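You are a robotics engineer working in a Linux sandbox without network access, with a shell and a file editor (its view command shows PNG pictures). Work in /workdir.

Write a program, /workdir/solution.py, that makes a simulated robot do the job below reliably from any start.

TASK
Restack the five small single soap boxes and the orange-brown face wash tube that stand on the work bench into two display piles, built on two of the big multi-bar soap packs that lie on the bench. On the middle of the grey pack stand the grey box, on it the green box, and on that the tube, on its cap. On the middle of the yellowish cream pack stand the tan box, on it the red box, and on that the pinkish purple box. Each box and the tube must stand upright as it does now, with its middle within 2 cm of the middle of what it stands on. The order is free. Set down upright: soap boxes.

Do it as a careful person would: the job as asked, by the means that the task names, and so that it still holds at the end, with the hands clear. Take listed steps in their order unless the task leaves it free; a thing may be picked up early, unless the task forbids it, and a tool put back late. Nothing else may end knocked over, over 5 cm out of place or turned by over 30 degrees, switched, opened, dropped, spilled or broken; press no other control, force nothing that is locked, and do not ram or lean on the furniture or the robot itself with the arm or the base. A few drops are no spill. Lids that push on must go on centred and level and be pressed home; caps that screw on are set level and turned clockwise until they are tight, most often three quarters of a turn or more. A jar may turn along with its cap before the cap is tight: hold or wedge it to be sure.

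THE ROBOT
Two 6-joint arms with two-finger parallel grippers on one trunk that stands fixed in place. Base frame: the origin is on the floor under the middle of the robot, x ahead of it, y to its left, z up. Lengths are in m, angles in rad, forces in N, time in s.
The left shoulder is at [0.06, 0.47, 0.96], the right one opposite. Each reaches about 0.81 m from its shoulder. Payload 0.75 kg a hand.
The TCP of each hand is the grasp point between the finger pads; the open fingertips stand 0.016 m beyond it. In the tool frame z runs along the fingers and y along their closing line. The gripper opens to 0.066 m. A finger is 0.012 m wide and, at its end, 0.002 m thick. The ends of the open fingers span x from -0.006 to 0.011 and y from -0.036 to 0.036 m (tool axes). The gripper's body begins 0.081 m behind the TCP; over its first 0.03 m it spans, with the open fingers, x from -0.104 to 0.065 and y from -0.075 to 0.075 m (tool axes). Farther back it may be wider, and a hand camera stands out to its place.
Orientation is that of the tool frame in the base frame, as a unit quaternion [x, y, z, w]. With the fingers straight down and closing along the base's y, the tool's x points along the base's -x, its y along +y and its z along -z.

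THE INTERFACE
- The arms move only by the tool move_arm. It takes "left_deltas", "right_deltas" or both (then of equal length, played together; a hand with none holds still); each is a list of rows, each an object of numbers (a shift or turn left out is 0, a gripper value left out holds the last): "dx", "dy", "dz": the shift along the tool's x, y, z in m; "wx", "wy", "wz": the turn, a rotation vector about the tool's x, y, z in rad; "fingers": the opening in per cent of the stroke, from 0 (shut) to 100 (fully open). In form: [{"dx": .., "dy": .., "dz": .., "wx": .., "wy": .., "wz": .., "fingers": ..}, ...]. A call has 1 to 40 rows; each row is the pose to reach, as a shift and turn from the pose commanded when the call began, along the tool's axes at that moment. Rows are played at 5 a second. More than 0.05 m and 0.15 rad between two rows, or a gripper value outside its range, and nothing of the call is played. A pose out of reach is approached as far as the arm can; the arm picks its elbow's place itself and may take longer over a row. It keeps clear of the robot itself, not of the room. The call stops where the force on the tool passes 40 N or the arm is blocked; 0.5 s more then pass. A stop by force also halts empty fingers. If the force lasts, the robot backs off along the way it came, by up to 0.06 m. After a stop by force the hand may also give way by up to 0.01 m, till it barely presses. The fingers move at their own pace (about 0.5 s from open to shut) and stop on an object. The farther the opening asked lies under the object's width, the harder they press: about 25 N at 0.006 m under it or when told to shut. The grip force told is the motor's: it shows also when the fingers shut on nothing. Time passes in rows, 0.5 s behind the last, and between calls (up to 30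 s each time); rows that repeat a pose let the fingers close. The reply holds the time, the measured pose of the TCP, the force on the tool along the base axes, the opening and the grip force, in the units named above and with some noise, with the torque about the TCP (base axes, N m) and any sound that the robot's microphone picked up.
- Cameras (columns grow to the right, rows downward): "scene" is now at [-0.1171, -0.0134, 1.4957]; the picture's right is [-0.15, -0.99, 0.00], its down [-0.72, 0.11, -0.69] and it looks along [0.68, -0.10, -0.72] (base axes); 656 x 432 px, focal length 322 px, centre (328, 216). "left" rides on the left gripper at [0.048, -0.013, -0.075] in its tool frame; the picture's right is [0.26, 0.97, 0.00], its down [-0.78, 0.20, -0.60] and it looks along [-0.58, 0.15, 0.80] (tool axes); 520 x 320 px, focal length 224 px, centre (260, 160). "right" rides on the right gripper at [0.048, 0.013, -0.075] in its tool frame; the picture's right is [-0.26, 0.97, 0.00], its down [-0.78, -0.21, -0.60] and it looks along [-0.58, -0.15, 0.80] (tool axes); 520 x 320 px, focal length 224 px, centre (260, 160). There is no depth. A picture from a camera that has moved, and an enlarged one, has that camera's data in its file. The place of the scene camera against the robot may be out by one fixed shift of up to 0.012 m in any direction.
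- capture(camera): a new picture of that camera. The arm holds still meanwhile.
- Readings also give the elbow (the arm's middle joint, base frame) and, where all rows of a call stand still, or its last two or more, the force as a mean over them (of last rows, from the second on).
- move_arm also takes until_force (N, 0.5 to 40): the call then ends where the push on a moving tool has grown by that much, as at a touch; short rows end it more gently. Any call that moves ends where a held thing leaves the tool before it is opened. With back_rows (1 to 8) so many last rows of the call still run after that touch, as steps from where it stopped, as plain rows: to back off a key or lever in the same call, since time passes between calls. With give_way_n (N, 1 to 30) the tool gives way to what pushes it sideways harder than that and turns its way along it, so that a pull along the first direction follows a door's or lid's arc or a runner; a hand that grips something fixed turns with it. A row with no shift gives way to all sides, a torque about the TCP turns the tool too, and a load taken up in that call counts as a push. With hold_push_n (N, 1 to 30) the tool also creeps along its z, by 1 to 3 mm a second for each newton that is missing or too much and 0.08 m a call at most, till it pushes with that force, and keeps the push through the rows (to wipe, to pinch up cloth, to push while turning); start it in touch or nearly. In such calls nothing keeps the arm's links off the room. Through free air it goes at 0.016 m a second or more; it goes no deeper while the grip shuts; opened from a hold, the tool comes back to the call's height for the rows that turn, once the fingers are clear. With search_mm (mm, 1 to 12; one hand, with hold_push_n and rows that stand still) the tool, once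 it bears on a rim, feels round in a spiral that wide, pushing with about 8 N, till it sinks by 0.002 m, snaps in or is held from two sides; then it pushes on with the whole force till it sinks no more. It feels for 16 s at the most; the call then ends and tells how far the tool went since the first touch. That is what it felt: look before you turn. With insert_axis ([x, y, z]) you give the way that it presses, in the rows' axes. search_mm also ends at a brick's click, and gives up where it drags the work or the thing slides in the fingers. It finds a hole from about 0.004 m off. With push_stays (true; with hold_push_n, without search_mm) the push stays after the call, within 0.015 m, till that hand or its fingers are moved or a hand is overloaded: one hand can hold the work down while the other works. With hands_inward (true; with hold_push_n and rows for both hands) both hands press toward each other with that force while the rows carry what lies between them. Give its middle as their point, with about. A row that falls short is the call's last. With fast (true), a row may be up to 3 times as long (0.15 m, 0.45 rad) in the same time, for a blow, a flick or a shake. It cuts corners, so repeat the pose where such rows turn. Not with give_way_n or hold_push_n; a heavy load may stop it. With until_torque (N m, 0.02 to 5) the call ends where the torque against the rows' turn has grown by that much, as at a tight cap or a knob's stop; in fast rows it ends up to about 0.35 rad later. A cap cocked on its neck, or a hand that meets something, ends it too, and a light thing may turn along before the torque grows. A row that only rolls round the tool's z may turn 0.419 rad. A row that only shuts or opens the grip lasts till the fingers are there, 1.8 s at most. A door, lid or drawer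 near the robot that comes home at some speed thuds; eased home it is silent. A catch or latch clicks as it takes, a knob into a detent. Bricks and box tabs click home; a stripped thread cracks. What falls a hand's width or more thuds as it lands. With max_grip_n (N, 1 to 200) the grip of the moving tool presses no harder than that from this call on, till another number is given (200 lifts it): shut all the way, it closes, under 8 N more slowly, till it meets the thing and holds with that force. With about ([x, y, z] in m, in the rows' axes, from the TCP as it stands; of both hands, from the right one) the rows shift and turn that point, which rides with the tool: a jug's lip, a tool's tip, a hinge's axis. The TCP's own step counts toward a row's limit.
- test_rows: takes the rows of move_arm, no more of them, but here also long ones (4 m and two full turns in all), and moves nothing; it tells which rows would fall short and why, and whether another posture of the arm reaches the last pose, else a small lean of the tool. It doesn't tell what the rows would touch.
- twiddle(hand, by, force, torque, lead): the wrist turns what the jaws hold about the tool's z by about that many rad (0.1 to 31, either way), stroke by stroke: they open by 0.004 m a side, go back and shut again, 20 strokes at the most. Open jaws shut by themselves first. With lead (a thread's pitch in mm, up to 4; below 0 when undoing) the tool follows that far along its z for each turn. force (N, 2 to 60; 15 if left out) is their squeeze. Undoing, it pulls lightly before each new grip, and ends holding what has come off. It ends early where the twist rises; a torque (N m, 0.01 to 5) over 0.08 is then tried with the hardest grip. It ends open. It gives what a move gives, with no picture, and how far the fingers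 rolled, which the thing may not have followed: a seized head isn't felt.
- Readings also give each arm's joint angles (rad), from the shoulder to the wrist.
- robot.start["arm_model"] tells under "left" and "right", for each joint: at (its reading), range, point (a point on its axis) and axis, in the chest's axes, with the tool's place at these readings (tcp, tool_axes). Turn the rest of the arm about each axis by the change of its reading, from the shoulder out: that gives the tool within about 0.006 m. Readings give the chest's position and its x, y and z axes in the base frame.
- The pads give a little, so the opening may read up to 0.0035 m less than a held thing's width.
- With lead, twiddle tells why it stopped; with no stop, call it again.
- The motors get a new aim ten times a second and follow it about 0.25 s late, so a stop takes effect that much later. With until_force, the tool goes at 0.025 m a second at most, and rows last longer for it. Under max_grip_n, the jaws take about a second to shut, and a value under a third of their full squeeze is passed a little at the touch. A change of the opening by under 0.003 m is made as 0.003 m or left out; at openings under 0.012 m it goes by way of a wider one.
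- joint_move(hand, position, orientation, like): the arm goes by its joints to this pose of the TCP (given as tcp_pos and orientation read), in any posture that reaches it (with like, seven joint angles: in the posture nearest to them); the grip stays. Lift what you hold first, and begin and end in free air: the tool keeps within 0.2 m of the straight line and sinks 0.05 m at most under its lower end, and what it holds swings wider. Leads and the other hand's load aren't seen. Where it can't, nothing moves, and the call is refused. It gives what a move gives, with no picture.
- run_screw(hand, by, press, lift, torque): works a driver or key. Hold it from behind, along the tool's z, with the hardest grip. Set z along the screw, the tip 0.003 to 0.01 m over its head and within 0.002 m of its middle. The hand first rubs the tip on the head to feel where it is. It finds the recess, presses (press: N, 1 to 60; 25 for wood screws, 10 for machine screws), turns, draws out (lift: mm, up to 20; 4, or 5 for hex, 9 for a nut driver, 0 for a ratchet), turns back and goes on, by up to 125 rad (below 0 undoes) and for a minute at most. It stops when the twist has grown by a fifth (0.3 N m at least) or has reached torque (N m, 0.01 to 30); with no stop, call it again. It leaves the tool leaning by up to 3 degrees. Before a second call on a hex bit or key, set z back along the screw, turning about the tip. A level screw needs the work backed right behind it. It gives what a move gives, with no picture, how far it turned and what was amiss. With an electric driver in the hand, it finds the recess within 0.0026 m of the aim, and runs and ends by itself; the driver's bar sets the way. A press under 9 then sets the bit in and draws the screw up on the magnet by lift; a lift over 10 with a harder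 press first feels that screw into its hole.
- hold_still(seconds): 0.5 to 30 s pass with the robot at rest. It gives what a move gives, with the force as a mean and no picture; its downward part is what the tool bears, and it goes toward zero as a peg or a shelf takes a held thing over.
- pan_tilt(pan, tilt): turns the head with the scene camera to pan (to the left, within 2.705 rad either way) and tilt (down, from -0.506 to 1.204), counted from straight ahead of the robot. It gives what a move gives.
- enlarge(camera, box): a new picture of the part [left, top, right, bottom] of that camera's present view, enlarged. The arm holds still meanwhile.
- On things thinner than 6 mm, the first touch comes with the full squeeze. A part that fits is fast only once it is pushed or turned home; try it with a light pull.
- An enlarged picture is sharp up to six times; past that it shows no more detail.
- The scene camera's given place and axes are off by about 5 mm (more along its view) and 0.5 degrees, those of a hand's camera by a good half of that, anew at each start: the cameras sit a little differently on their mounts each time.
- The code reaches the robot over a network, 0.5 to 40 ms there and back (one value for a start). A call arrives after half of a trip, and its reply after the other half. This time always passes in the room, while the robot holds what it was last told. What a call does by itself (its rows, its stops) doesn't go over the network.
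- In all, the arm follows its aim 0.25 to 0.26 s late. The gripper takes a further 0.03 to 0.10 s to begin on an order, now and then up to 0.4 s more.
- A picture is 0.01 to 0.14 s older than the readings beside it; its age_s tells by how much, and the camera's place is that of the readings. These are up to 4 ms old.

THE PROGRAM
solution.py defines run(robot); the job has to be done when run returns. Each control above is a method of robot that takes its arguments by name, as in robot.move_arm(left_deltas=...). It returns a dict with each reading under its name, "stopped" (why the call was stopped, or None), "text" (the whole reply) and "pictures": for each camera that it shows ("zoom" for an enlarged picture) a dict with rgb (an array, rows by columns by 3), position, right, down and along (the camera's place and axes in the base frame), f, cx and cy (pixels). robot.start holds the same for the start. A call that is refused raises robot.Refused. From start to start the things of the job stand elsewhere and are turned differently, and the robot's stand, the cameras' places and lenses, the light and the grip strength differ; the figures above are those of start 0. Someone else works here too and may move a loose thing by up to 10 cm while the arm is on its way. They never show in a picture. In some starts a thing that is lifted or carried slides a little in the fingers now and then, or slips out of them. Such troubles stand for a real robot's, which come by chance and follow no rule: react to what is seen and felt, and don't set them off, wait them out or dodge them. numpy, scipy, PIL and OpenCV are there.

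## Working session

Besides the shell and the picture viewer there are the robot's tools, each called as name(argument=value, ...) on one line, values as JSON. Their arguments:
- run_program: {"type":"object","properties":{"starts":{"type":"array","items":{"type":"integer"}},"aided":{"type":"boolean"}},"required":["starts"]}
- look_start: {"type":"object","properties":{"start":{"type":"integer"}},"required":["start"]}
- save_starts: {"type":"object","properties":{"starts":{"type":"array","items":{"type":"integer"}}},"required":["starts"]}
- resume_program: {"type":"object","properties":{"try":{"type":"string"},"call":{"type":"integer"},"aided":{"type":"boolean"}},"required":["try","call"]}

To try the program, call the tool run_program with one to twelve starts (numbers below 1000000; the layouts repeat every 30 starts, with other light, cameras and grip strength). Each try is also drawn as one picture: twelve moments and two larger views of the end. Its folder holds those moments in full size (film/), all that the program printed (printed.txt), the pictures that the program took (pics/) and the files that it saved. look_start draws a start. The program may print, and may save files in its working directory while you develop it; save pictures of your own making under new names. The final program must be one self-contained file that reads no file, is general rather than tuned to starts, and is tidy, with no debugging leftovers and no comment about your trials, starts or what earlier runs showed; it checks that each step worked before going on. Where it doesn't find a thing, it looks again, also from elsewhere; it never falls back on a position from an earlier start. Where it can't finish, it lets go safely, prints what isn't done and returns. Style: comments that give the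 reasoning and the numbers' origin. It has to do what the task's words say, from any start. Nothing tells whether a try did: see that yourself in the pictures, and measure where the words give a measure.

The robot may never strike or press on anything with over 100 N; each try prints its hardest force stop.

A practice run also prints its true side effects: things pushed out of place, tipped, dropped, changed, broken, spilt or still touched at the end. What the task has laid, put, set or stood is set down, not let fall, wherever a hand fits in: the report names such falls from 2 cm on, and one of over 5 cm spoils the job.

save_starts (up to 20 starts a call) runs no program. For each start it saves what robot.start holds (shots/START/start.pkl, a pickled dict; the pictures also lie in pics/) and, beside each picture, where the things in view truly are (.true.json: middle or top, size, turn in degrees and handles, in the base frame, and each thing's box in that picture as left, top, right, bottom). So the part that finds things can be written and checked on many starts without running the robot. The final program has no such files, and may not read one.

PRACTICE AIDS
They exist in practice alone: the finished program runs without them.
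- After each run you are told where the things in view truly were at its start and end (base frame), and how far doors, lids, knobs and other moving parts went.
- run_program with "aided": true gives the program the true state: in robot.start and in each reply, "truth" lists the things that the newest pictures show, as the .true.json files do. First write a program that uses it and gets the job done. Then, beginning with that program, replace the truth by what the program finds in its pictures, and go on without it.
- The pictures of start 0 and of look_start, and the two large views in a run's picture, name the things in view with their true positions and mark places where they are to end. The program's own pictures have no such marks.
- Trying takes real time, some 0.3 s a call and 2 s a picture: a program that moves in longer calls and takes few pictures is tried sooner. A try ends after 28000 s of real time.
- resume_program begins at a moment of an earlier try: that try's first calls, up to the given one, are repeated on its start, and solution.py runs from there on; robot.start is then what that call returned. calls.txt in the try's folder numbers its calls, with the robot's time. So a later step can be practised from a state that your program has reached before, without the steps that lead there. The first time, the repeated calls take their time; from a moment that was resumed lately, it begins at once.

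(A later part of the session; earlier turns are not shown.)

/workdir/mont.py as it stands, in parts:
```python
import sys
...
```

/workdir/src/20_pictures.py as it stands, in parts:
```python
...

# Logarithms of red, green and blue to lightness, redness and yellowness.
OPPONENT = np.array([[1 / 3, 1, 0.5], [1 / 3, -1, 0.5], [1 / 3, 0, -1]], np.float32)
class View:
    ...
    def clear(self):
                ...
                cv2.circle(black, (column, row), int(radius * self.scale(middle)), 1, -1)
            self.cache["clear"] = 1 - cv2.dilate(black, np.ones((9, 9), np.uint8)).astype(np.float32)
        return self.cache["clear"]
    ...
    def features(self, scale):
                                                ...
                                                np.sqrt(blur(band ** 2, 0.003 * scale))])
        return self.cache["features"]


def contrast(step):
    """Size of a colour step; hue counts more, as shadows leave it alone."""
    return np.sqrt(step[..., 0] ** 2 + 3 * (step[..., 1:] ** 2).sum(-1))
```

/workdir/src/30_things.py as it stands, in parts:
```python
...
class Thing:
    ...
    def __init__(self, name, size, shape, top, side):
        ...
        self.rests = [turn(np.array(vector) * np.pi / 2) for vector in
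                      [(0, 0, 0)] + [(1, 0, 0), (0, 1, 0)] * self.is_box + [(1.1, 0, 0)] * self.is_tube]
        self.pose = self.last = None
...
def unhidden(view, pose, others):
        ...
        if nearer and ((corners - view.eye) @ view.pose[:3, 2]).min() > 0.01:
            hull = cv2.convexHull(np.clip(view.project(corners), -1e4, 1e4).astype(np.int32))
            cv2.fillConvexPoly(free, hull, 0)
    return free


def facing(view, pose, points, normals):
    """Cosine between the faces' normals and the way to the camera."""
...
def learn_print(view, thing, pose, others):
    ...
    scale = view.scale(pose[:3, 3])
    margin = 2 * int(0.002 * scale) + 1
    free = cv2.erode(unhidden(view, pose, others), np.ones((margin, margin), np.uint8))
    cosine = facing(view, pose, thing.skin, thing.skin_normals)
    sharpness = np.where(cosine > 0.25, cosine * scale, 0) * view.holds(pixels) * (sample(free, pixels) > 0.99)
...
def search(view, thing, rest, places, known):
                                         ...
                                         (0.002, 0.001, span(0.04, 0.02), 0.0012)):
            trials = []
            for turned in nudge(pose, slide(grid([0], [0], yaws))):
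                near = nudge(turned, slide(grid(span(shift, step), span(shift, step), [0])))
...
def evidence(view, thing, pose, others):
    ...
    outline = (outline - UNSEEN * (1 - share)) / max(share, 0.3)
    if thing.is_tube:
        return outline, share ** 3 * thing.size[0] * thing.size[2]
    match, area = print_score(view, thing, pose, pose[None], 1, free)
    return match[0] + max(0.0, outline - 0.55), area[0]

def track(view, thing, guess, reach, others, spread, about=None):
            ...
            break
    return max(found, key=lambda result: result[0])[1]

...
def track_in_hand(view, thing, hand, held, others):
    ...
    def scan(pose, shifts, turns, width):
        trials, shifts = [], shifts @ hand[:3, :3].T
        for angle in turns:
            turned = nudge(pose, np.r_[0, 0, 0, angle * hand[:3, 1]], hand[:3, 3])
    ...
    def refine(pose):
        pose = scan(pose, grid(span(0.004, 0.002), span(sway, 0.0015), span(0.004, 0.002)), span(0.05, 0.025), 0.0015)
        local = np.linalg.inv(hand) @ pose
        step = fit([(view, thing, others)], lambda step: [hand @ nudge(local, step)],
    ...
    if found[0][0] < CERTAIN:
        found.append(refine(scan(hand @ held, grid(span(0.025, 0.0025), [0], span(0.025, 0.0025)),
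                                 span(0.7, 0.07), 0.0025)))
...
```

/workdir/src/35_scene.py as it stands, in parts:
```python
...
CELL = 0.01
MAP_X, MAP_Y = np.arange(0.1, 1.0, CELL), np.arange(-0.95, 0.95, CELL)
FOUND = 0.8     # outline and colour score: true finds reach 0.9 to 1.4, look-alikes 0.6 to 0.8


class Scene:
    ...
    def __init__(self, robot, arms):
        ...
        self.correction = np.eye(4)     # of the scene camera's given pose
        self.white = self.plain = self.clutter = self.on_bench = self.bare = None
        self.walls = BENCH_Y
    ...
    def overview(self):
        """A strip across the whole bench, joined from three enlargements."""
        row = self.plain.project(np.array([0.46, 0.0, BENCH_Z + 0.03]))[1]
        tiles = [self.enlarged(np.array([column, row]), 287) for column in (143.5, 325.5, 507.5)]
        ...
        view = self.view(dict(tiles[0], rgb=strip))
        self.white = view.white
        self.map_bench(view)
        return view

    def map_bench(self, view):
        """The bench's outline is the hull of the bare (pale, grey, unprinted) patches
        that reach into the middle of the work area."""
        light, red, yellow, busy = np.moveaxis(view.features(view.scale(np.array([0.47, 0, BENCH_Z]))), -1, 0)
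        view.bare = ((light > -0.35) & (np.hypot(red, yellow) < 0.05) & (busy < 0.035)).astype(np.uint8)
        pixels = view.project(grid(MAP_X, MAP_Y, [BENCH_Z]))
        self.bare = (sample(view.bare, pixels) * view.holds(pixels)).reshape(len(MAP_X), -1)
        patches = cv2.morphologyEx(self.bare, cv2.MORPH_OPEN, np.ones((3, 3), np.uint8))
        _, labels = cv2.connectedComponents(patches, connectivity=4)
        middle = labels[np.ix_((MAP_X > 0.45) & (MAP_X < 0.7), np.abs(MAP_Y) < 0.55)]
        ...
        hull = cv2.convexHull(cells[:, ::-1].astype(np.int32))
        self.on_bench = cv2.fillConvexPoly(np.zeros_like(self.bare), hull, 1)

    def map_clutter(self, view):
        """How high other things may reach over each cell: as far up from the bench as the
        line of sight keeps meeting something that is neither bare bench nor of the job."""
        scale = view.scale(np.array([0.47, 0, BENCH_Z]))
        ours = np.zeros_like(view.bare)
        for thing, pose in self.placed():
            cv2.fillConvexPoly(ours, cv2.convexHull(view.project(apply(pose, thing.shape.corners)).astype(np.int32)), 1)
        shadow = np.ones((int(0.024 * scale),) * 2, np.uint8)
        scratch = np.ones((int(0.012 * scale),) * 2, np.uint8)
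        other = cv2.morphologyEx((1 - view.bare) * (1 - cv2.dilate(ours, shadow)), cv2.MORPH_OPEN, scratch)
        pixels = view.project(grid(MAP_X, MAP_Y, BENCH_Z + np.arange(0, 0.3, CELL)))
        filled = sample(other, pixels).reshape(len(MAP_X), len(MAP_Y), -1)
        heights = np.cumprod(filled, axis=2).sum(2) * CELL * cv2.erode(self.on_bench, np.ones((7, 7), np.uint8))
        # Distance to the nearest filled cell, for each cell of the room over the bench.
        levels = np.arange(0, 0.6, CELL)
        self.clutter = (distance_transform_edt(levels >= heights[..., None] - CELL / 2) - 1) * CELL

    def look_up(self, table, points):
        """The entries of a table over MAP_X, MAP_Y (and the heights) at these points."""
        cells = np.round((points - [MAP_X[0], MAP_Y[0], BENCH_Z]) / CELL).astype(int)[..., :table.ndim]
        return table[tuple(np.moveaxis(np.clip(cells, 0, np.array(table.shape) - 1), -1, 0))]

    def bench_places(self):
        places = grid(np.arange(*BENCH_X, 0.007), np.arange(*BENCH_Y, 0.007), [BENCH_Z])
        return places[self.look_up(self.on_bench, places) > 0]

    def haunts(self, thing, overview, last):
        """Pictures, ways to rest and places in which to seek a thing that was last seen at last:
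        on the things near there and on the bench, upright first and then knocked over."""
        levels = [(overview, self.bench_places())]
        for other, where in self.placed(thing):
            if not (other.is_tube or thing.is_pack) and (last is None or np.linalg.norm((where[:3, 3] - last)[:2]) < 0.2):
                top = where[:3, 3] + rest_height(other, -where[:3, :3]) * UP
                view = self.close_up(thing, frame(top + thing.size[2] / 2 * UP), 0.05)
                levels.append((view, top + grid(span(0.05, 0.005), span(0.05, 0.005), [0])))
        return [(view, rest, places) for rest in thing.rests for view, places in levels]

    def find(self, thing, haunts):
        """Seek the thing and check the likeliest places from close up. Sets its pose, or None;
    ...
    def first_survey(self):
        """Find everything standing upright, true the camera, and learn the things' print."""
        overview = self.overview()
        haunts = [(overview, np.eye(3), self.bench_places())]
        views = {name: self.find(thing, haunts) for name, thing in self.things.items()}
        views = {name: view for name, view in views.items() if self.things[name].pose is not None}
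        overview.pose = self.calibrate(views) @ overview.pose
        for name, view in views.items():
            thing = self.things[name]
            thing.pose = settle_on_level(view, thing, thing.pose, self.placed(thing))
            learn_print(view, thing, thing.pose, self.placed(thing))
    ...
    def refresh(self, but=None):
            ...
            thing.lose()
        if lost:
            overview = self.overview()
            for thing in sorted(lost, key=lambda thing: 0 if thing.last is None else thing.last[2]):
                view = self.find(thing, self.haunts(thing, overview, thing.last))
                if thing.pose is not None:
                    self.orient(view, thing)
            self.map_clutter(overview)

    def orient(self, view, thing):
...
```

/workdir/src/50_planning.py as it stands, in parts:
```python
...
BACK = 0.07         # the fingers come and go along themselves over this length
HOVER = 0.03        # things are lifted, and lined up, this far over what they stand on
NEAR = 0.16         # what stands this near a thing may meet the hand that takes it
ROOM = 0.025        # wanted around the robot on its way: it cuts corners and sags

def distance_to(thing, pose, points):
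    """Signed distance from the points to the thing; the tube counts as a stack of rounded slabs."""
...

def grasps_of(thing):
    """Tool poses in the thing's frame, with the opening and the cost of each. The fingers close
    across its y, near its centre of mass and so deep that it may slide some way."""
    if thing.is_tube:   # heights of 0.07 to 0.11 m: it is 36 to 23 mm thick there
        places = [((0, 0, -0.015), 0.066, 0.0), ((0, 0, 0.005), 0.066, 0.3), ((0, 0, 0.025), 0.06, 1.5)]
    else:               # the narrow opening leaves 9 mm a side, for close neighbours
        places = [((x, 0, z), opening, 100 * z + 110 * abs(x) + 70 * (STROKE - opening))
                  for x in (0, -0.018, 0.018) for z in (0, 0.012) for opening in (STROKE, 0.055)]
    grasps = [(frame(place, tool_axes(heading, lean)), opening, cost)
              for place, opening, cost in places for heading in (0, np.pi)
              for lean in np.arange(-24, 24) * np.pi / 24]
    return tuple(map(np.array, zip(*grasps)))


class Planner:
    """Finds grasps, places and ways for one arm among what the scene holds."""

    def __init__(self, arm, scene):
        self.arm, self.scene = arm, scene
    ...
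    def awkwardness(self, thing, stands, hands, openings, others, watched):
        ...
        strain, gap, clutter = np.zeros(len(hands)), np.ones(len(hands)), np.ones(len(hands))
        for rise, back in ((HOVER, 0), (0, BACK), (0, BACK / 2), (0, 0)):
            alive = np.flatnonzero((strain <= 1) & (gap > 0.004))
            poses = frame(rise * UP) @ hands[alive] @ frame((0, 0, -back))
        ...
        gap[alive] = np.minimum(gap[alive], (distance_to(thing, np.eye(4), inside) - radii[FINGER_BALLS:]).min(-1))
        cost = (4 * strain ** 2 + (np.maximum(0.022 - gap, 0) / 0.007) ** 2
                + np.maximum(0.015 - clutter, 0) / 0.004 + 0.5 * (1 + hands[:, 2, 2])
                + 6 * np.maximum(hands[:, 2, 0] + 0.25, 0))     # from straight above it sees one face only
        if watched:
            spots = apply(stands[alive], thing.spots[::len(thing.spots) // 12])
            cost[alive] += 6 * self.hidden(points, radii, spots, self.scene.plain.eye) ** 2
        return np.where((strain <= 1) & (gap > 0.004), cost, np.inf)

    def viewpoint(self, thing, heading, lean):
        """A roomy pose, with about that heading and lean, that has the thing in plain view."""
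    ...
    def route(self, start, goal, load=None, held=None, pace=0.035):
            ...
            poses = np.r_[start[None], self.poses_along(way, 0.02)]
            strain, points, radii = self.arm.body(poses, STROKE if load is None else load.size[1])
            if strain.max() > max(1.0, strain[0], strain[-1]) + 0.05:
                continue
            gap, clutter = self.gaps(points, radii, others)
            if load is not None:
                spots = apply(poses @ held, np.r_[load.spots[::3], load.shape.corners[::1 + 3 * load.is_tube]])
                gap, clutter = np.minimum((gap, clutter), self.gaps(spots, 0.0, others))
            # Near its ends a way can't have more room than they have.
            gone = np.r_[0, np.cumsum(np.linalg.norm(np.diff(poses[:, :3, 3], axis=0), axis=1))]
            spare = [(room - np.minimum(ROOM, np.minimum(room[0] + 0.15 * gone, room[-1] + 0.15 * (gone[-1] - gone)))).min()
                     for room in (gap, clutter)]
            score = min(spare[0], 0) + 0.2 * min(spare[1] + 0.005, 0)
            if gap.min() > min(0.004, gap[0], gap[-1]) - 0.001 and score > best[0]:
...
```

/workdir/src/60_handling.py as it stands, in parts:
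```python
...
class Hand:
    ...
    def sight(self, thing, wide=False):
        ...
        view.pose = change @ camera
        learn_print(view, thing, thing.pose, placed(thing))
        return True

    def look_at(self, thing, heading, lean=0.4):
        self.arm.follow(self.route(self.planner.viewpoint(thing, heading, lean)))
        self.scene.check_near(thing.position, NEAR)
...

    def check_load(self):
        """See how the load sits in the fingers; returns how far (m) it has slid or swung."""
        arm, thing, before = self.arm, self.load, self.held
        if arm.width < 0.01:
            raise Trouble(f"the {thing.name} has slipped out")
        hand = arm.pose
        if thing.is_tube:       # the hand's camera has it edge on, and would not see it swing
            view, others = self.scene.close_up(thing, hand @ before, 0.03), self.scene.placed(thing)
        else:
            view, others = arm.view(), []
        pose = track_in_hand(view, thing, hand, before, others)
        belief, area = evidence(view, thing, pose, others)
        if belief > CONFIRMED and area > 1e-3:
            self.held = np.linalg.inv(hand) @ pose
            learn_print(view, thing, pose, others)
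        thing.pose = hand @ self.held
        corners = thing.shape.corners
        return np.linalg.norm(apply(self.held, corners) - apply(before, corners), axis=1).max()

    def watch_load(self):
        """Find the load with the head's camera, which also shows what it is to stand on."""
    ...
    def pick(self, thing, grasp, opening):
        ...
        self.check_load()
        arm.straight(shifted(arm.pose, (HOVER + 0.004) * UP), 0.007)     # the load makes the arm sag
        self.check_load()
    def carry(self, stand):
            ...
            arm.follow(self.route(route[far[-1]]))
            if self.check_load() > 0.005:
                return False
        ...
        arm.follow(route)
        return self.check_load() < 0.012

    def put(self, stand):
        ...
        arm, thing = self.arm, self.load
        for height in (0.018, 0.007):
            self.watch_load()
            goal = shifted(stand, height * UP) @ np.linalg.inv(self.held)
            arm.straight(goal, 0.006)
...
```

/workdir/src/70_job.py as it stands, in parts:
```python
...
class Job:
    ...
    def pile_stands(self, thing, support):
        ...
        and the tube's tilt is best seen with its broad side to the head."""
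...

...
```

```bash
cd /workdir; grep -h real runs/011_*/trace.txt; echo; awk '$1>=19 && $1<=100' runs/011_start11/trace.txt | cut -c1-140; echo; grep -B7 -A12 "!! stopped" runs/011_start14/trace.txt | cut -c1-150
```

```text
325 292.2 real 429 s, cpu 53 s, pictures 204, mem 594
393 353.5 real 522 s, cpu 63 s, pictures 258, mem 591
408 377.4 real 545 s, cpu 71 s, pictures 257, mem 591
477 440.3 real 658 s, cpu 95 s, pictures 313, mem 1397
368 314.1 real 482 s, cpu 72 s, pictures 244, mem 586
365 358.5 real 498 s, cpu 61 s, pictures 228, mem 600

 20   9.8 survey {'red box': [0.435, -0.302], 'purple box': [0.527, -0.406], 'tan box': [0.518, -0.157], 'green box': [0.39, 0.212], 'tube':
 28   9.8 plan grey box -> grey box 1.5 48
 32  23.5   sight green box [-1.3 3.9 0.3|2.3 0.2 -2.5] greex1.14/79 tubee0.85/109 greyk0.69/26 dq [-0.3  0.   0.1  0.8  1.2  2.5] [-0.1  0.
 35  28.2   sight grey box [-2.7 -0.4 -1.6|0.4 0.3 -0.2] greyx0.90/83 red x0.94/41 tan x0.56/46 creak0.45/83 greyk0.39/93 dq [-0.9  0.1  0. 
 39  32.9   sight green box [-0.6 0.8 -1.2|0.2 -0.0 0.1] greex1.21/33 tubee0.97/5 creak0.29/112 greyk0.64/37 greyx0.72/57 dq [-0.8  0.1  0.2
 42  37.1   sight grey box [0.3 0.1 0.5|0.1 0.0 0.0] greyx0.95/57 red x1.05/34 tan x0.59/81 creak0.73/69 dq [-0.8  0.   0.3  1.3  1.6  1.9] 
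 42  37.1 PICK left grey box lean 15 head -90 [ 0.  0. 12.] 0.066
 45  39.9   sight grey box [0.3 -0.0 -0.2|0.0 -0.0 0.0] greyx0.96/47
 47  41.5   sight grey box [0.1 0.0 -0.1|0.0 -0.0 0.0] greyx0.92/43
 49  43.2   sight grey box [0.1 -0.0 0.0|-0.0 -0.0 0.0] greyx0.83/44
 51  44.4   load [0.2 -2.1 -0.3|0.3 0.0 -0.1] b0.83 a43 w36.3 err [-0.   0.9 -0.1] tilt 0/0.3
 53  46.3   load [-0.2 -0.2 -0.5|0.0 0.1 -0.0] b0.85 a43 w36.3 err [0.2 1.1 0.6] tilt 1/1.6
 55  49.2   load [0.0 -0.0 0.0|0.0 0.0 0.0] b0.23 a39 w36.3 err [ 2.4  1.9 34. ] tilt 4/0.8
 57  52.9 !! truth: grey pack moved [0.523, 0.144, 0.879] -> [0.588, 0.187, 0.879] yaw -79.0->-63.0 tilt 0
 57  52.9   load [0.0 -0.0 0.0|0.0 0.0 0.0] b0.25 a31 w36.3 err [ 1.9  1.9 34.2] tilt 3/0.2
 60  52.9   still grey pack b-0.01 a73 err [-66.  -43.3   0. ] tilt 0/0.0
 60  52.9 SAYS Trouble: the grey pack is no longer where it was.
 61  52.9   load [2.1 1.0 30.5|-0.0 -14.6 -0.0] b0.47 a32 w36.3 err [ 5.9 -6.   4.3] tilt 3/14.8
 68  52.9   still grey pack b0.04 a61 err [-66.  -43.3   0. ] tilt 0/0.0
 73  52.9   find grey pack 0.80 
 75  64.7   load [-2.1 -0.9 5.5|0.0 13.1 -0.0] b0.93 a32 w36.3 err [ 3.3 -1.9 -1.9] tilt 15/13.6
 77  68.8   load [-0.0 0.0 -0.1|0.0 0.7 0.0] b0.94 a33 w36.3 err [ 3.5 -2.4 -0.8] tilt 3/0.6
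 78  68.8 PUT [490. 400. 882.]
 79  68.8   watch [0.5 0.8 0.2|0.4 0.1 0.0] b1.01 a32 err [ 4.  -1.6 -0.6] tilt 3/0.6 [491.3 400.2 911.4]
 81  70.5   load [0.1 0.1 0.7|-0.0 -0.9 0.0] b0.96 a33 w36.3 err [ 3.1 -2.2 -1.3] tilt 3/0.9
 82  70.5   watch [0.2 0.7 0.4|0.4 0.0 0.0] b0.98 a32 err [ 3.3 -1.5 -0.9] tilt 3/0.9 [489.6 400.3 899.1]
 84  72.0   load [0.3 0.0 0.1|-0.0 -0.0 -0.0] b0.95 a33 w36.3 err [ 3.5 -1.3 -1.5] tilt 3/0.4
 85  72.0   watch [0.0 0.4 0.2|0.3 0.0 -0.0] b0.95 a32 err [ 3.5 -0.9 -1.3] tilt 3/0.4 [489.8 400.9 888.7]
 89  76.7   letgo [1.2 0.7 -1.4|-0.2 -0.5 0.2]

 48  37.4   sight grey box [0.2 -0.2 -0.1|-0.1 -0.1 0.0] greyx1.02/57 tan x0.73/57 creak0.67/105 greyk0.49/94 dq [ 1.3 -0.   0.  -3.  -0.7  1. ] [-1.7
 48  37.4 PICK left grey box lean 15 head -90 [ 0.  0. 12.] 0.066
 53  41.2   sight grey box [0.2 0.3 -0.3|0.0 0.0 0.0] greyx1.02/49
 55  43.1   sight grey box [0.1 0.2 0.0|0.0 -0.0 0.0] greyx0.88/47
 57  44.8   sight grey box [0.3 0.3 0.2|-0.0 -0.0 0.0] greyx0.80/50
 59  46.1   load [-0.2 -1.0 0.1|0.4 0.1 -0.1] b0.83 a49 w36.3 err [-0.2 -0.4 -0.4] tilt 0/0.4
 61  48.0   load [-0.2 -0.3 0.2|-0.0 0.1 -0.1] b0.93 a48 w36.3 err [-0.2 -0.2  0.1] tilt 1/1.3
 62  50.1 !! stopped stopped in row 6 (left hand): the held thing left the tool; the commanded pose is now the measured one
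 63  50.8 TROUBLE in follow the left arm was stopped: stopped in row 6 (left hand): the held thing left the tool; the commanded pose is now the measur
 63  50.8 SAYS Trouble: the left arm was stopped: stopped in row 6 (left hand): the held thing left the tool; the commanded pose is now the measured o
 77  55.8   find grey box 1.25 err [-0.1 -0.1 -0.3] tilt 0/0.0
 77  55.8 plan grey box -> grey box 1.4 48
 82  63.6   sight grey box [-0.1 -0.7 0.3|-0.1 -0.1 -0.0] greyx1.02/57 tan x0.73/57 creak0.67/105 greyk0.50/101 dq [ 1.4 -0.1  0.1 -3.  -0.8  1.1] [-1
 82  63.6 PICK left grey box lean 15 head -89 [ 0.  0. 12.] 0.066
 87  67.6   sight grey box [-0.1 0.3 -0.2|0.0 0.0 0.0] greyx1.03/49
 89  69.8   sight grey box [0.1 0.1 0.0|-0.0 -0.0 0.0] greyx0.90/50
 91  71.5   sight grey box [0.3 0.3 0.2|-0.0 -0.0 0.0] greyx0.79/48
 93  72.8   load [-0.2 0.1 0.1|0.2 -0.0 0.3] b0.83 a48 w36.3 err [-1.  -0.3 -0.4] tilt 0/0.1
 95  74.7   load [0.2 0.2 0.1|-0.0 0.1 -0.0] b0.93 a47 w36.3 err [-0.5  0.4 -0.6] tilt 0/0.3
 97  78.5   load [1.1 0.7 5.8|0.0 0.1 -0.0] b0.84 a46 w36.3 err [0.2 0.4 0. ] tilt 1/0.4
```

View /workdir/runs/011_start10/film.png

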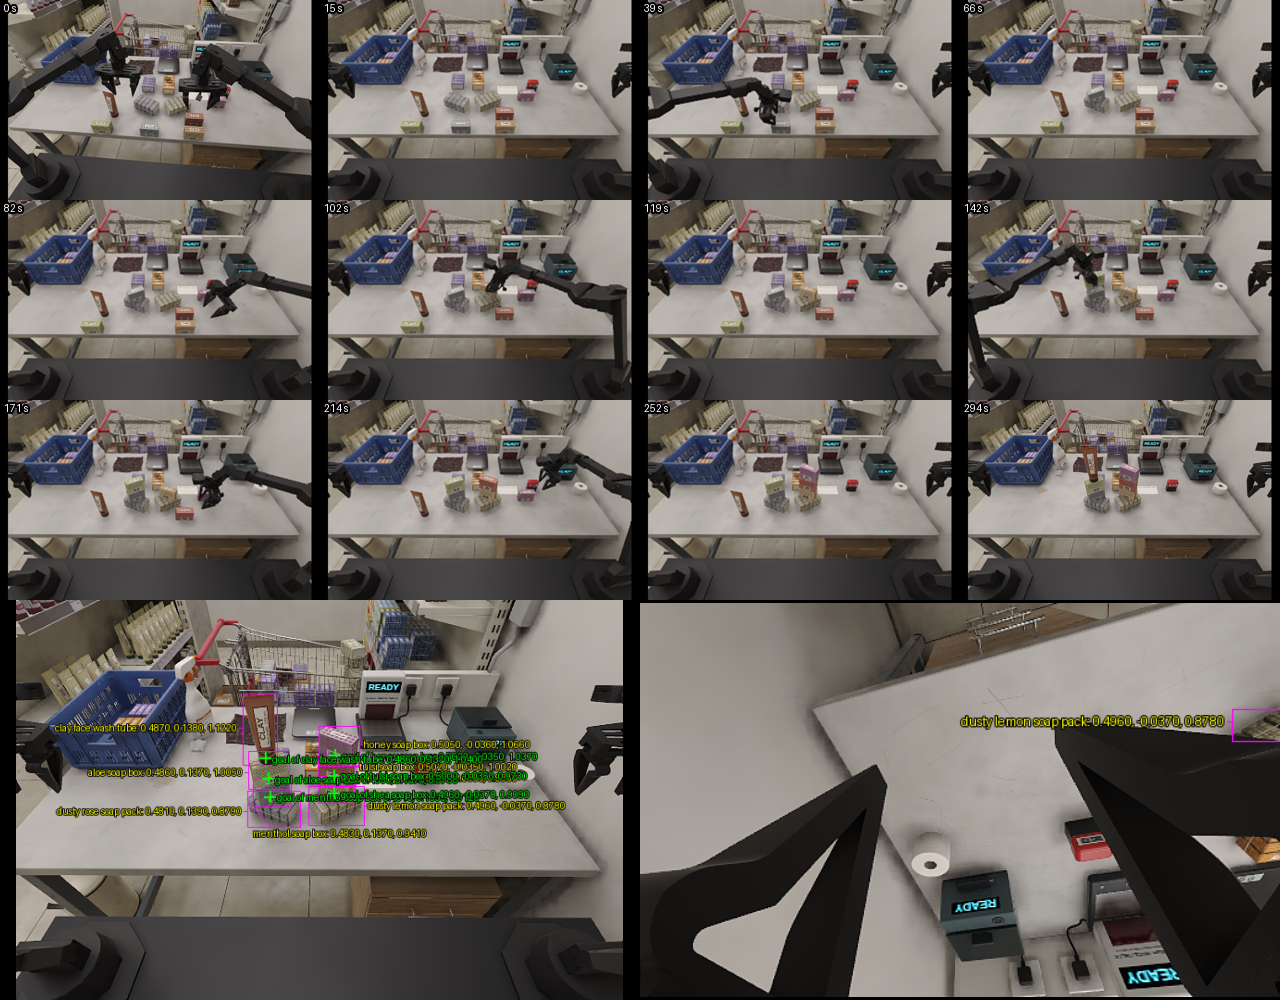

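```bash
cd /workdir; export OMP_NUM_THREADS=1 OPENBLAS_NUM_THREADS=1; grep -A9 "plan purple" runs/011_start10/trace.txt | cut -c1-120; python - <<'E'
from lib import *
from tr import truth
import collections
c=collections.Counter()
for s in range(30):
    for n,t in truth(s).items():
        if n not in TRUE.values(): c[n]+=1
print(c)
L,st=logof('011_start10')
ns=[n+1 for n,(k,kw,d) in enumerate(L) if k=='capture' and kw['camera']=='right' and 225<n<262];print(ns)
pics('011_start10',ns[:6],scale=.8)
E
```

```text
234 207.5 plan purple box -> purple box 1.2 48
237 214.2   sight purple box [0.7 0.1 -0.9|0.1 -0.1 -0.1] purpx1.21/32 red x1.08/24 tan x1.04/23 creak0.39/104 dq [-0.3 
237 214.2 PICK right purple box lean 45 head 90 [0. 0. 0.] 0.066
240 217.8   sight purple box [0.2 -0.4 -0.3|-0.0 -0.0 -0.0] purpx1.32/39
242 219.5   sight purple box [-0.1 -0.1 -0.1|-0.0 0.0 -0.0] purpx1.36/21
246 223.0   sight purple box [-0.1 0.1 0.0|0.0 0.0 0.0] purpx1.17/21
248 224.2   load [0.2 1.3 -0.2|-0.2 0.1 -0.1] b1.18 a21 w36.2 err [-1.1 -1.2 -0.3] tilt 0/0.1
250 226.1   load [-0.1 0.2 0.0|-0.0 0.2 -0.0] b1.23 a21 w36.2 err [-1.  -0.6  0.1] tilt 2/1.6
252 230.2   load [0.4 0.0 0.5|-0.0 0.2 0.0] b1.41 a21 w36.2 err [-1.6 -0.5 -0.6] tilt 1/0.8
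254 233.6   load [-0.7 -0.2 -0.3|-0.0 -0.5 0.0] b1.09 a21 w36.2 err [-0.3 -0.7 -0.3] tilt 0/0.2
Counter({'shelf care card': 7, 'sticky herbal soap pack': 3, 'dusty aqua soap pack': 2, 'self-inking stamp': 1, "stamp's sprung foot": 1})
[237, 240, 242, 246, 248, 250, 252, 254, 261]
```

View /workdir/pics/a.png

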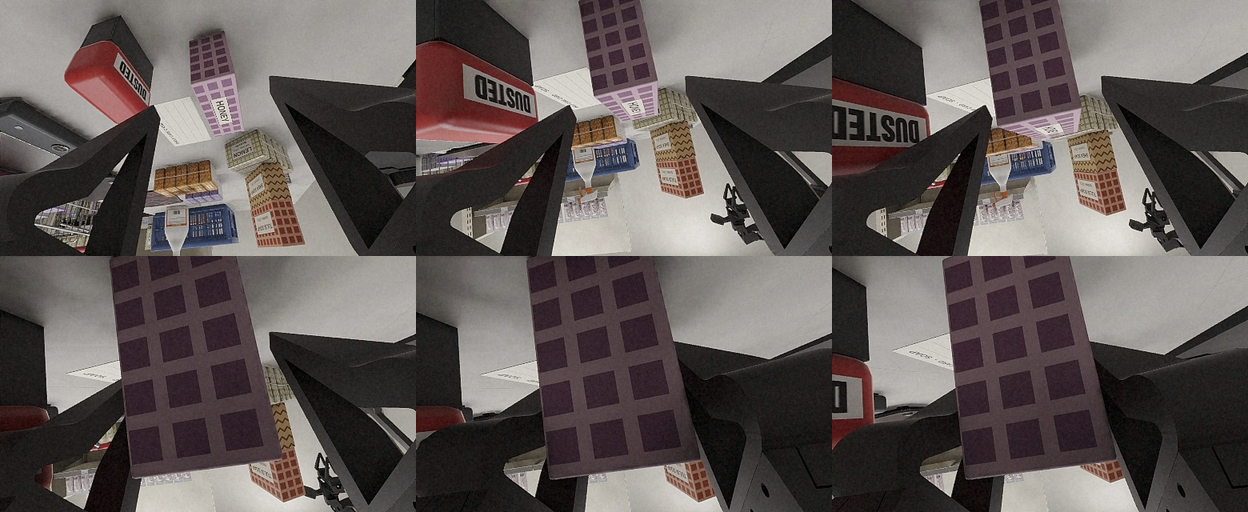

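```bash
cd /workdir; export OMP_NUM_THREADS=1 OPENBLAS_NUM_THREADS=1; python - <<'E'
from ed import *
p='src/20_pictures.py'
sub(p,'''        return self.cache["features"]
''','''        return self.cache["features"]

    def bare(self, scale):
        """1 where the picture shows bare bench: pale, grey and unprinted."""
        light, red, yellow, busy = np.moveaxis(self.features(scale), -1, 0)
        return ((light > -0.35) & (np.hypot(red, yellow) < 0.05) & (busy < 0.035)).astype(np.uint8)
''')
sub(p,'''# Logarithms of red''','''def square(side):
    return np.ones((max(1, int(side)),) * 2, np.uint8)


# Logarithms of red''')
s=open(p).read().replace("np.ones((7, 7), np.uint8)","square(7)").replace("np.ones((9, 9), np.uint8)","square(9)");open(p,'w').write(s)

p='src/30_things.py'
sub(p,'''    margin = 2 * int(0.002 * scale) + 1
    free = cv2.erode(unhidden(view, pose, others), np.ones((margin, margin), np.uint8))
''','''    free = cv2.erode(unhidden(view, pose, others), square(2 * int(0.002 * scale) + 1))
''')
sub(p,"[(1.1, 0, 0)] * self.is_tube","[(1.1, 0, 0), (-1.1, 0, 0)] * self.is_tube")
sub(p,'''        trials, shifts = [], shifts @ hand[:3, :3].T
''','''        trials = []
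''')
sub(p,'''        pose = scan(pose, grid(span(0.004, 0.002), span(sway, 0.0015), span(0.004, 0.002)), span(0.05, 0.025), 0.0015)
''','''        shifts = grid(span(0.004, 0.002), span(sway, 0.0015), span(0.004, 0.002)) @ hand[:3, :3].T
        pose = scan(pose, shifts, span(0.05, 0.025), 0.0015)
''')
cut(p,"        found.append(refine(scan(hand @ held, grid(span(0.025","    return max(found","""        # It slides downward, at most until it leaves the fingertips, or up where it is set on something.
        aside = unit(np.cross(hand[:3, 1], UP))
        shifts = grid(span(0.015, 0.0025), np.arange(-0.02, 0.056, 0.0025)) @ [aside, np.cross(hand[:3, 1], aside)]
        found.append(refine(scan(hand @ held, shifts, span(0.7, 0.07), 0.0025)))
""")
sub(p,'''def facing(view''','''def silhouette(view, thing, pose):
    return cv2.convexHull(np.clip(view.project(apply(pose, thing.shape.corners)), -1e4, 1e4).astype(np.int32))


def facing(view''')
sub(p,'''            hull = cv2.convexHull(np.clip(view.project(corners), -1e4, 1e4).astype(np.int32))
            cv2.fillConvexPoly(free, hull, 0)
''','''            cv2.fillConvexPoly(free, silhouette(view, other, where), 0)
''')
s=open('src/50_planning.py').read();a=s.index('def distance_to');b=s.index('def grasps_of');dist=s[a:b]
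open('src/50_planning.py','w').write(s[:a]+s[b:])
sub(p,'def silhouette(',dist+'def silhouette(')

p='src/35_scene.py'
sub(p,"MAP_X, MAP_Y = np.arange(0.1, 1.0, CELL), np.arange(-0.95, 0.95, CELL)\n","""MAP_X, MAP_Y = np.arange(0.1, 1.0, CELL), np.arange(-0.95, 0.95, CELL)
CELLS = grid(MAP_X, MAP_Y, BENCH_Z + np.arange(30) * CELL).reshape(len(MAP_X), len(MAP_Y), -1, 3)
MID_BENCH = np.array([0.47, 0.0, BENCH_Z])
""")
sub(p,"self.white = self.plain = self.clutter = self.on_bench = self.bare = None","self.white = self.plain = self.on_bench = None\n        self.filled = self.clutter = self.was_bare = None")
sub(p,"np.array([0.46, 0.0, BENCH_Z + 0.03])","MID_BENCH + 0.02 * UP")
sub(p,"""        self.white = view.white
        self.map_bench(view)
""","""        self.white = view.white
""")
cut(p,'    def map_bench(','        _, labels','''    def map_bench(self, view):
        """The bench's outline is the hull of the bare patches that reach into the work area."""
        pixels = view.project(CELLS[:, :, 0])
        bare = sample(view.bare(view.scale(MID_BENCH)), pixels) * view.holds(pixels)
        patches = cv2.morphologyEx(bare, cv2.MORPH_OPEN, square(3))
''')
sub(p,"np.zeros_like(self.bare), hull","np.zeros_like(bare), hull")
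cut(p,'    def map_clutter(','    def look_up(','''    def map_clutter(self, view):
        """Mark the cells that other things may fill: columns up from the bench, as far as the line
        of sight keeps meeting something that is neither bare bench nor of the job. The job's
        things may hide the foot of such a column."""
        scale = view.scale(MID_BENCH)
        bare, ours = view.bare(scale), np.zeros(view.size[::-1], np.uint8)
        room = cv2.erode(self.on_bench, square(7)) > 0
        for thing, pose in self.placed():
            cv2.fillConvexPoly(ours, silhouette(view, thing, pose), 1)
            room &= distance_to(thing, pose, CELLS[:, :, 2]) > 0.025
        ours = cv2.dilate(ours, square(0.024 * scale))      # with their shadows
        other = cv2.morphologyEx((1 - bare) * (1 - ours), cv2.MORPH_OPEN, square(0.012 * scale))   # less scratches
        pixels = view.project(CELLS)
        met, hidden = sample(other, pixels) > 0, sample(ours, pixels) > 0
        met &= np.logical_and.accumulate(met | hidden, axis=2) & room[..., None]
        filled = np.logical_or.accumulate(met[..., ::-1], axis=2)[..., ::-1]
        if self.filled is not None:     # what was seen empty stays so, unless something has been put there
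            come = cv2.morphologyEx((met[..., 0] & self.was_bare).astype(np.uint8), cv2.MORPH_OPEN, square(2))
            filled &= self.filled | (cv2.dilate(come, square(3)) > 0)[..., None]
        self.was_bare = sample(bare, pixels[:, :, 0]) > 0
        self.set_clutter(filled)

    def carve(self, view, scale):
        """A hand's camera looks from the side, and shows many of those cells to be empty."""
        cells = CELLS[self.filled]
        pixels = view.project(cells)
        empty = sample(cv2.erode(view.bare(scale), square(0.008 * scale)), pixels) * view.holds(pixels) > 0
        filled = self.filled.copy()
        filled[self.filled] = ~empty | (np.linalg.norm(cells - view.eye, axis=1) > 0.4)
        self.set_clutter(np.logical_and.accumulate(filled, axis=2))

    def set_clutter(self, filled):
        """Keep the distance to the nearest filled cell, for each cell of the room over the bench."""
        self.filled = filled
        empty = np.pad(~filled, ((0, 0), (0, 0), (0, 20)), constant_values=True)
        self.clutter = (distance_transform_edt(empty) - 1) * CELL

''')
sub(p,'''        overview = self.overview()
        haunts = [''','''        overview = self.overview()
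        self.map_bench(overview)
        haunts = [''')
sub(p,'''        if lost:
            overview = self.overview()
            for thing in sorted(lost, key=lambda thing: 0 if thing.last is None else thing.last[2]):
                view = self.find(thing, self.haunts(thing, overview, thing.last))
                if thing.pose is not None:
                    self.orient(view, thing)
            self.map_clutter(overview)
''','''        overview = self.overview()
        for thing in sorted(lost, key=lambda thing: 0 if thing.last is None else thing.last[2]):
            view = self.find(thing, self.haunts(thing, overview, thing.last))
            if thing.pose is not None:
                self.orient(view, thing)
        if but is None:     # else an arm is over the bench
            self.map_clutter(overview)
''')

p='src/50_planning.py'
sub(p,"HOVER = 0.03        # things are lifted, and lined up, this far over what they stand on\n","""LIFT = 0.03         # things are lifted this far, and checked, before they are carried off
HOVER = 0.055       # and brought in this high: one that slides leaves the fingers within 0.05 m
""")
cut(p,'def grasps_of','class Planner','''def grasps_of(thing):
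    """Tool poses in the thing's frame, with the opening and the cost of each. The fingers close
    across its y, near its centre of mass and so deep that it may slide some way."""
    leans = np.arange(-24, 24) * np.pi / 24
    if thing.is_tube:
        # At heights of 0.07 to 0.11 m it is 36 to 23 mm thick. Across its x it fits the fingers
        # only low down, where it is 50 mm wide, and only if they come from the side.
        kinds = [((0, 0, -0.015), 0, leans, STROKE, 0.0), ((0, 0, 0.005), 0, leans, STROKE, 0.3),
                 ((0, 0, 0.025), 0, leans, 0.06, 1.5), ((0, 0, -0.012), np.pi / 2, leans[np.abs(np.sin(leans)) > 0.7], STROKE, 2.5)]
    else:       # the narrow opening leaves 9 mm a side, for close neighbours
        kinds = [((x, 0, z), 0, leans, opening, 130 * z + 110 * abs(x) + 70 * (STROKE - opening))
                 for x in (0, -0.018, 0.018) for z in (0, 0.012) for opening in (STROKE, 0.055)]
    grasps = [(frame(place, tool_axes(heading + half, lean)), opening, cost)
              for place, heading, some, opening, cost in kinds for half in (0, np.pi) for lean in some]
    return tuple(map(np.array, zip(*grasps)))


''')
sub(p,"for rise, back in ((HOVER, 0),","for rise, back in ((HOVER if watched else LIFT, 0),")
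s=open(p).read().replace("(strain <= 1)","(strain <= 1.2)");open(p,'w').write(s)
sub(p,'''        cost = (4 * strain ** 2 + (np.maximum(0.022 - gap, 0) / 0.007) ** 2
                + np.maximum(0.015 - clutter, 0) / 0.004 + 0.5 * (1 + hands[:, 2, 2])
''','''        cost = (3 * strain ** 2 + 3 * strain ** 8 + (np.maximum(0.022 - gap, 0) / 0.007) ** 2
                + (np.maximum(0.018 - clutter, 0) / 0.007) ** 2 + 0.5 * (1 + hands[:, 2, 2])
''')
sub(p,'''self.scene.plain.eye) ** 2
''','''self.scene.plain.eye) ** 2
            if thing.is_tube:   # its swing in the fingers shows best along their closing line
                cost += 3 * (np.cross(hands[:, :3, 1], unit(hands[:, :3, 3] - self.scene.plain.eye))[:, 2]) ** 2
''')
sub(p,"STROKE if load is None else load.size[1])","STROKE if load is None else self.arm.width)")
sub(p,'''            gap, clutter = self.gaps(points, radii, others)
            if load is not None:
                spots = apply(poses @ held, np.r_[load.spots[::3], load.shape.corners[::1 + 3 * load.is_tube]])
                gap, clutter = np.minimum((gap, clutter), self.gaps(spots, 0.0, others))
''','''            rooms = self.gaps(points, radii, others)
            gap = rooms[0]
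            if load is not None:    # it is given room to slide as well
                spots = apply(poses @ held, np.r_[load.spots[::3], load.shape.corners[::1 + 3 * load.is_tube]])
                hanging, slid = (self.gaps(spots - depth * UP, 0.0, others) for depth in (0, HOVER - ROOM))
                gap, rooms = np.minimum(gap, hanging[0]), np.min([rooms, hanging, slid], axis=0)
''')
sub(p,"for room in (gap, clutter)]","for room in rooms]")
sub(p,"0.2 * min(spare[1] + 0.005, 0)","0.5 * min(spare[1] + 0.005, 0)")

p='src/60_handling.py'
sub(p,'''        learn_print(view, thing, thing.pose, placed(thing))
        return True
''','''        learn_print(view, thing, thing.pose, placed(thing))
        if wide:
            self.scene.carve(view, view.scale(thing.position))
        return True
''')
cut(p,'    def check_load(','    def watch_load(','''    def check_load(self):
        """See how the load sits in the fingers. Returns how far (m) it has slid or swung, or None
        if no camera shows it. The hand's camera is too near the tube to see it swing."""
        arm, thing, before, hand = self.arm, self.load, self.held, self.arm.pose
        if arm.width < 0.01:
            raise Trouble(f"the {thing.name} has slipped out")
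        thing.pose = hand @ before
        for by_head in [True] if thing.is_tube else [False, True]:
            view = self.scene.close_up(thing, thing.pose, 0.035) if by_head else arm.view()
            others = self.scene.placed(thing) if by_head else []
            pose = track_in_hand(view, thing, hand, before, others)
            belief, area = evidence(view, thing, pose, others)
            slid = np.linalg.norm(apply(pose, thing.shape.corners) - apply(thing.pose, thing.shape.corners), axis=1).max()
            if belief > (CONFIRMED if slid < 0.008 else 0.6) and area > 1e-3:
                thing.pose, self.held = pose, np.linalg.inv(hand) @ pose
                learn_print(view, thing, pose, others)
                return slid
        return None

''')
sub(p,"(HOVER + 0.004) * UP","(LIFT + 0.004) * UP")
sub(p,"            if self.check_load() > 0.005:","            if (self.check_load() or 0) > 0.005:")
sub(p,'''        return self.check_load() < 0.012
''','''        slid = self.check_load()
        if slid is None:
            raise Trouble(f"no camera shows how the {thing.name} is held")
        return slid < 0.012
''')
sub(p,'''        for height in (0.018, 0.007):
            self.watch_load()
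''','''        for height in (0.02, 0.007):
            self.watch_load()
''')

p='src/70_job.py'
sub(p,'''        if thing.is_tube:
            return stands, 4 * (stands[:, :3, 0] @ unit(middle - self.scene.plain.eye)) ** 2
        return stands, np.abs(np.sin(yaws)) * support.is_box
''','''        return stands, np.abs(np.sin(yaws)) * (thing.is_box and support.is_box)
''')
sub(p,'''a box is steadiest in line with a box,
        and the tube's tilt is best seen with its broad side to the head."""''','''a box is steadiest in line with a box."""''')
sub(p,"        hand.true_up()\n","")
sub(p,'''        steps = self.open_steps()
        if steps:
            plan''','''        steps = self.open_steps()
        if steps:
            for hand in self.hands:
                hand.true_up()
                hand.park()
            plan''')
s=open('t12.py').read().replace("frame(HOVER*UP)@H0","frame(LIFT*UP)@H0").replace("h.cur=h.home\n","h.cur=h.home;h.arm.width=.037\n");open('t12.py','w').write(s)
s=open('t10.py').read().replace("h=(S.clutter<0).sum(2);im=np.dstack([np.clip(h*12,0,255),S.on_bench*60,S.bare*80])","h=(S.clutter<0).sum(2);im=np.dstack([np.clip(h*20,0,255),S.on_bench*60+150*np.any([distance_to(t,p,CELLS[:,:,2])<0 for t,p in S.placed()],0),S.was_bare*80])");open('t10.py','w').write(s)
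E
rm pics/clut*.pkl; python t10.py
```

```text
0 score [1.4, 1.28, 1.3, 1.16, 1.23, 1.25, 1.13, 1.24] err z -0.4 tilt 0.04 max 0.4 [-0.86, 0.67] 12s
1 score [1.47, 1.32, 1.34, 1.22, 1.23, 1.04, 1.17, 1.27] err z 0.5 tilt 0.12 max 1.0 [-0.73, 0.79] 11s
2 score [1.43, 1.09, 1.22, 1.23, 1.11, 1.06, 0.98, 1.1] err z 0.3 tilt 0.13 max 0.6 [-0.83, 0.69] 10s
3 score [1.49, 1.32, 1.37, 1.3, 1.29, 1.1, 1.19, 1.25] err z -0.1 tilt 0.07 max 0.8 [-0.73, 0.79] 12s
4 score [1.47, 1.09, 1.32, 1.24, 1.3, 1.26, 1.17, 1.29] err z 0.3 tilt 0.14 max 0.9 [-0.83, 0.69] 12s
5 score [1.46, 1.28, 1.25, 1.31, 1.17, 1.16, 1.21, 1.29] err z -1.0 tilt 0.22 max 1.2 [-0.83, 0.7] 10s
6 score [1.46, 1.32, 1.22, 1.08, 1.1, 1.12, 1.24, 1.37] err z -0.3 tilt 0.11 max 0.6 [-0.83, 0.71] 9s
7 score [1.42, 1.27, 1.3, 1.18, 1.16, 1.03, 1.02, 1.36] err z 0.4 tilt 0.10 max 0.8 [-0.82, 0.72] 8s
8 score [1.49, 1.27, 1.27, 1.23, 1.25, 0.93, 1.12, 1.18] err z -0.7 tilt 0.08 max 0.9 [-0.88, 0.64] 8s
9 score [1.46, 1.33, 1.41, 1.31, 1.26, 1.2, 1.13, 1.31] err z 1.0 tilt 0.08 max 0.7 [-0.77, 0.75] 8s
10 score [1.39, 1.2, 1.25, 1.22, 1.17, 1.08, 1.18, 1.31] err z -0.6 tilt 0.19 max 0.5 [-0.69, 0.84] 8s
11 score [1.47, 1.27, 1.38, 1.37, 1.04, 1.09, 1.19, 1.22] err z 0.3 tilt 0.11 max 1.1 [-0.78, 0.74] 8s
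```

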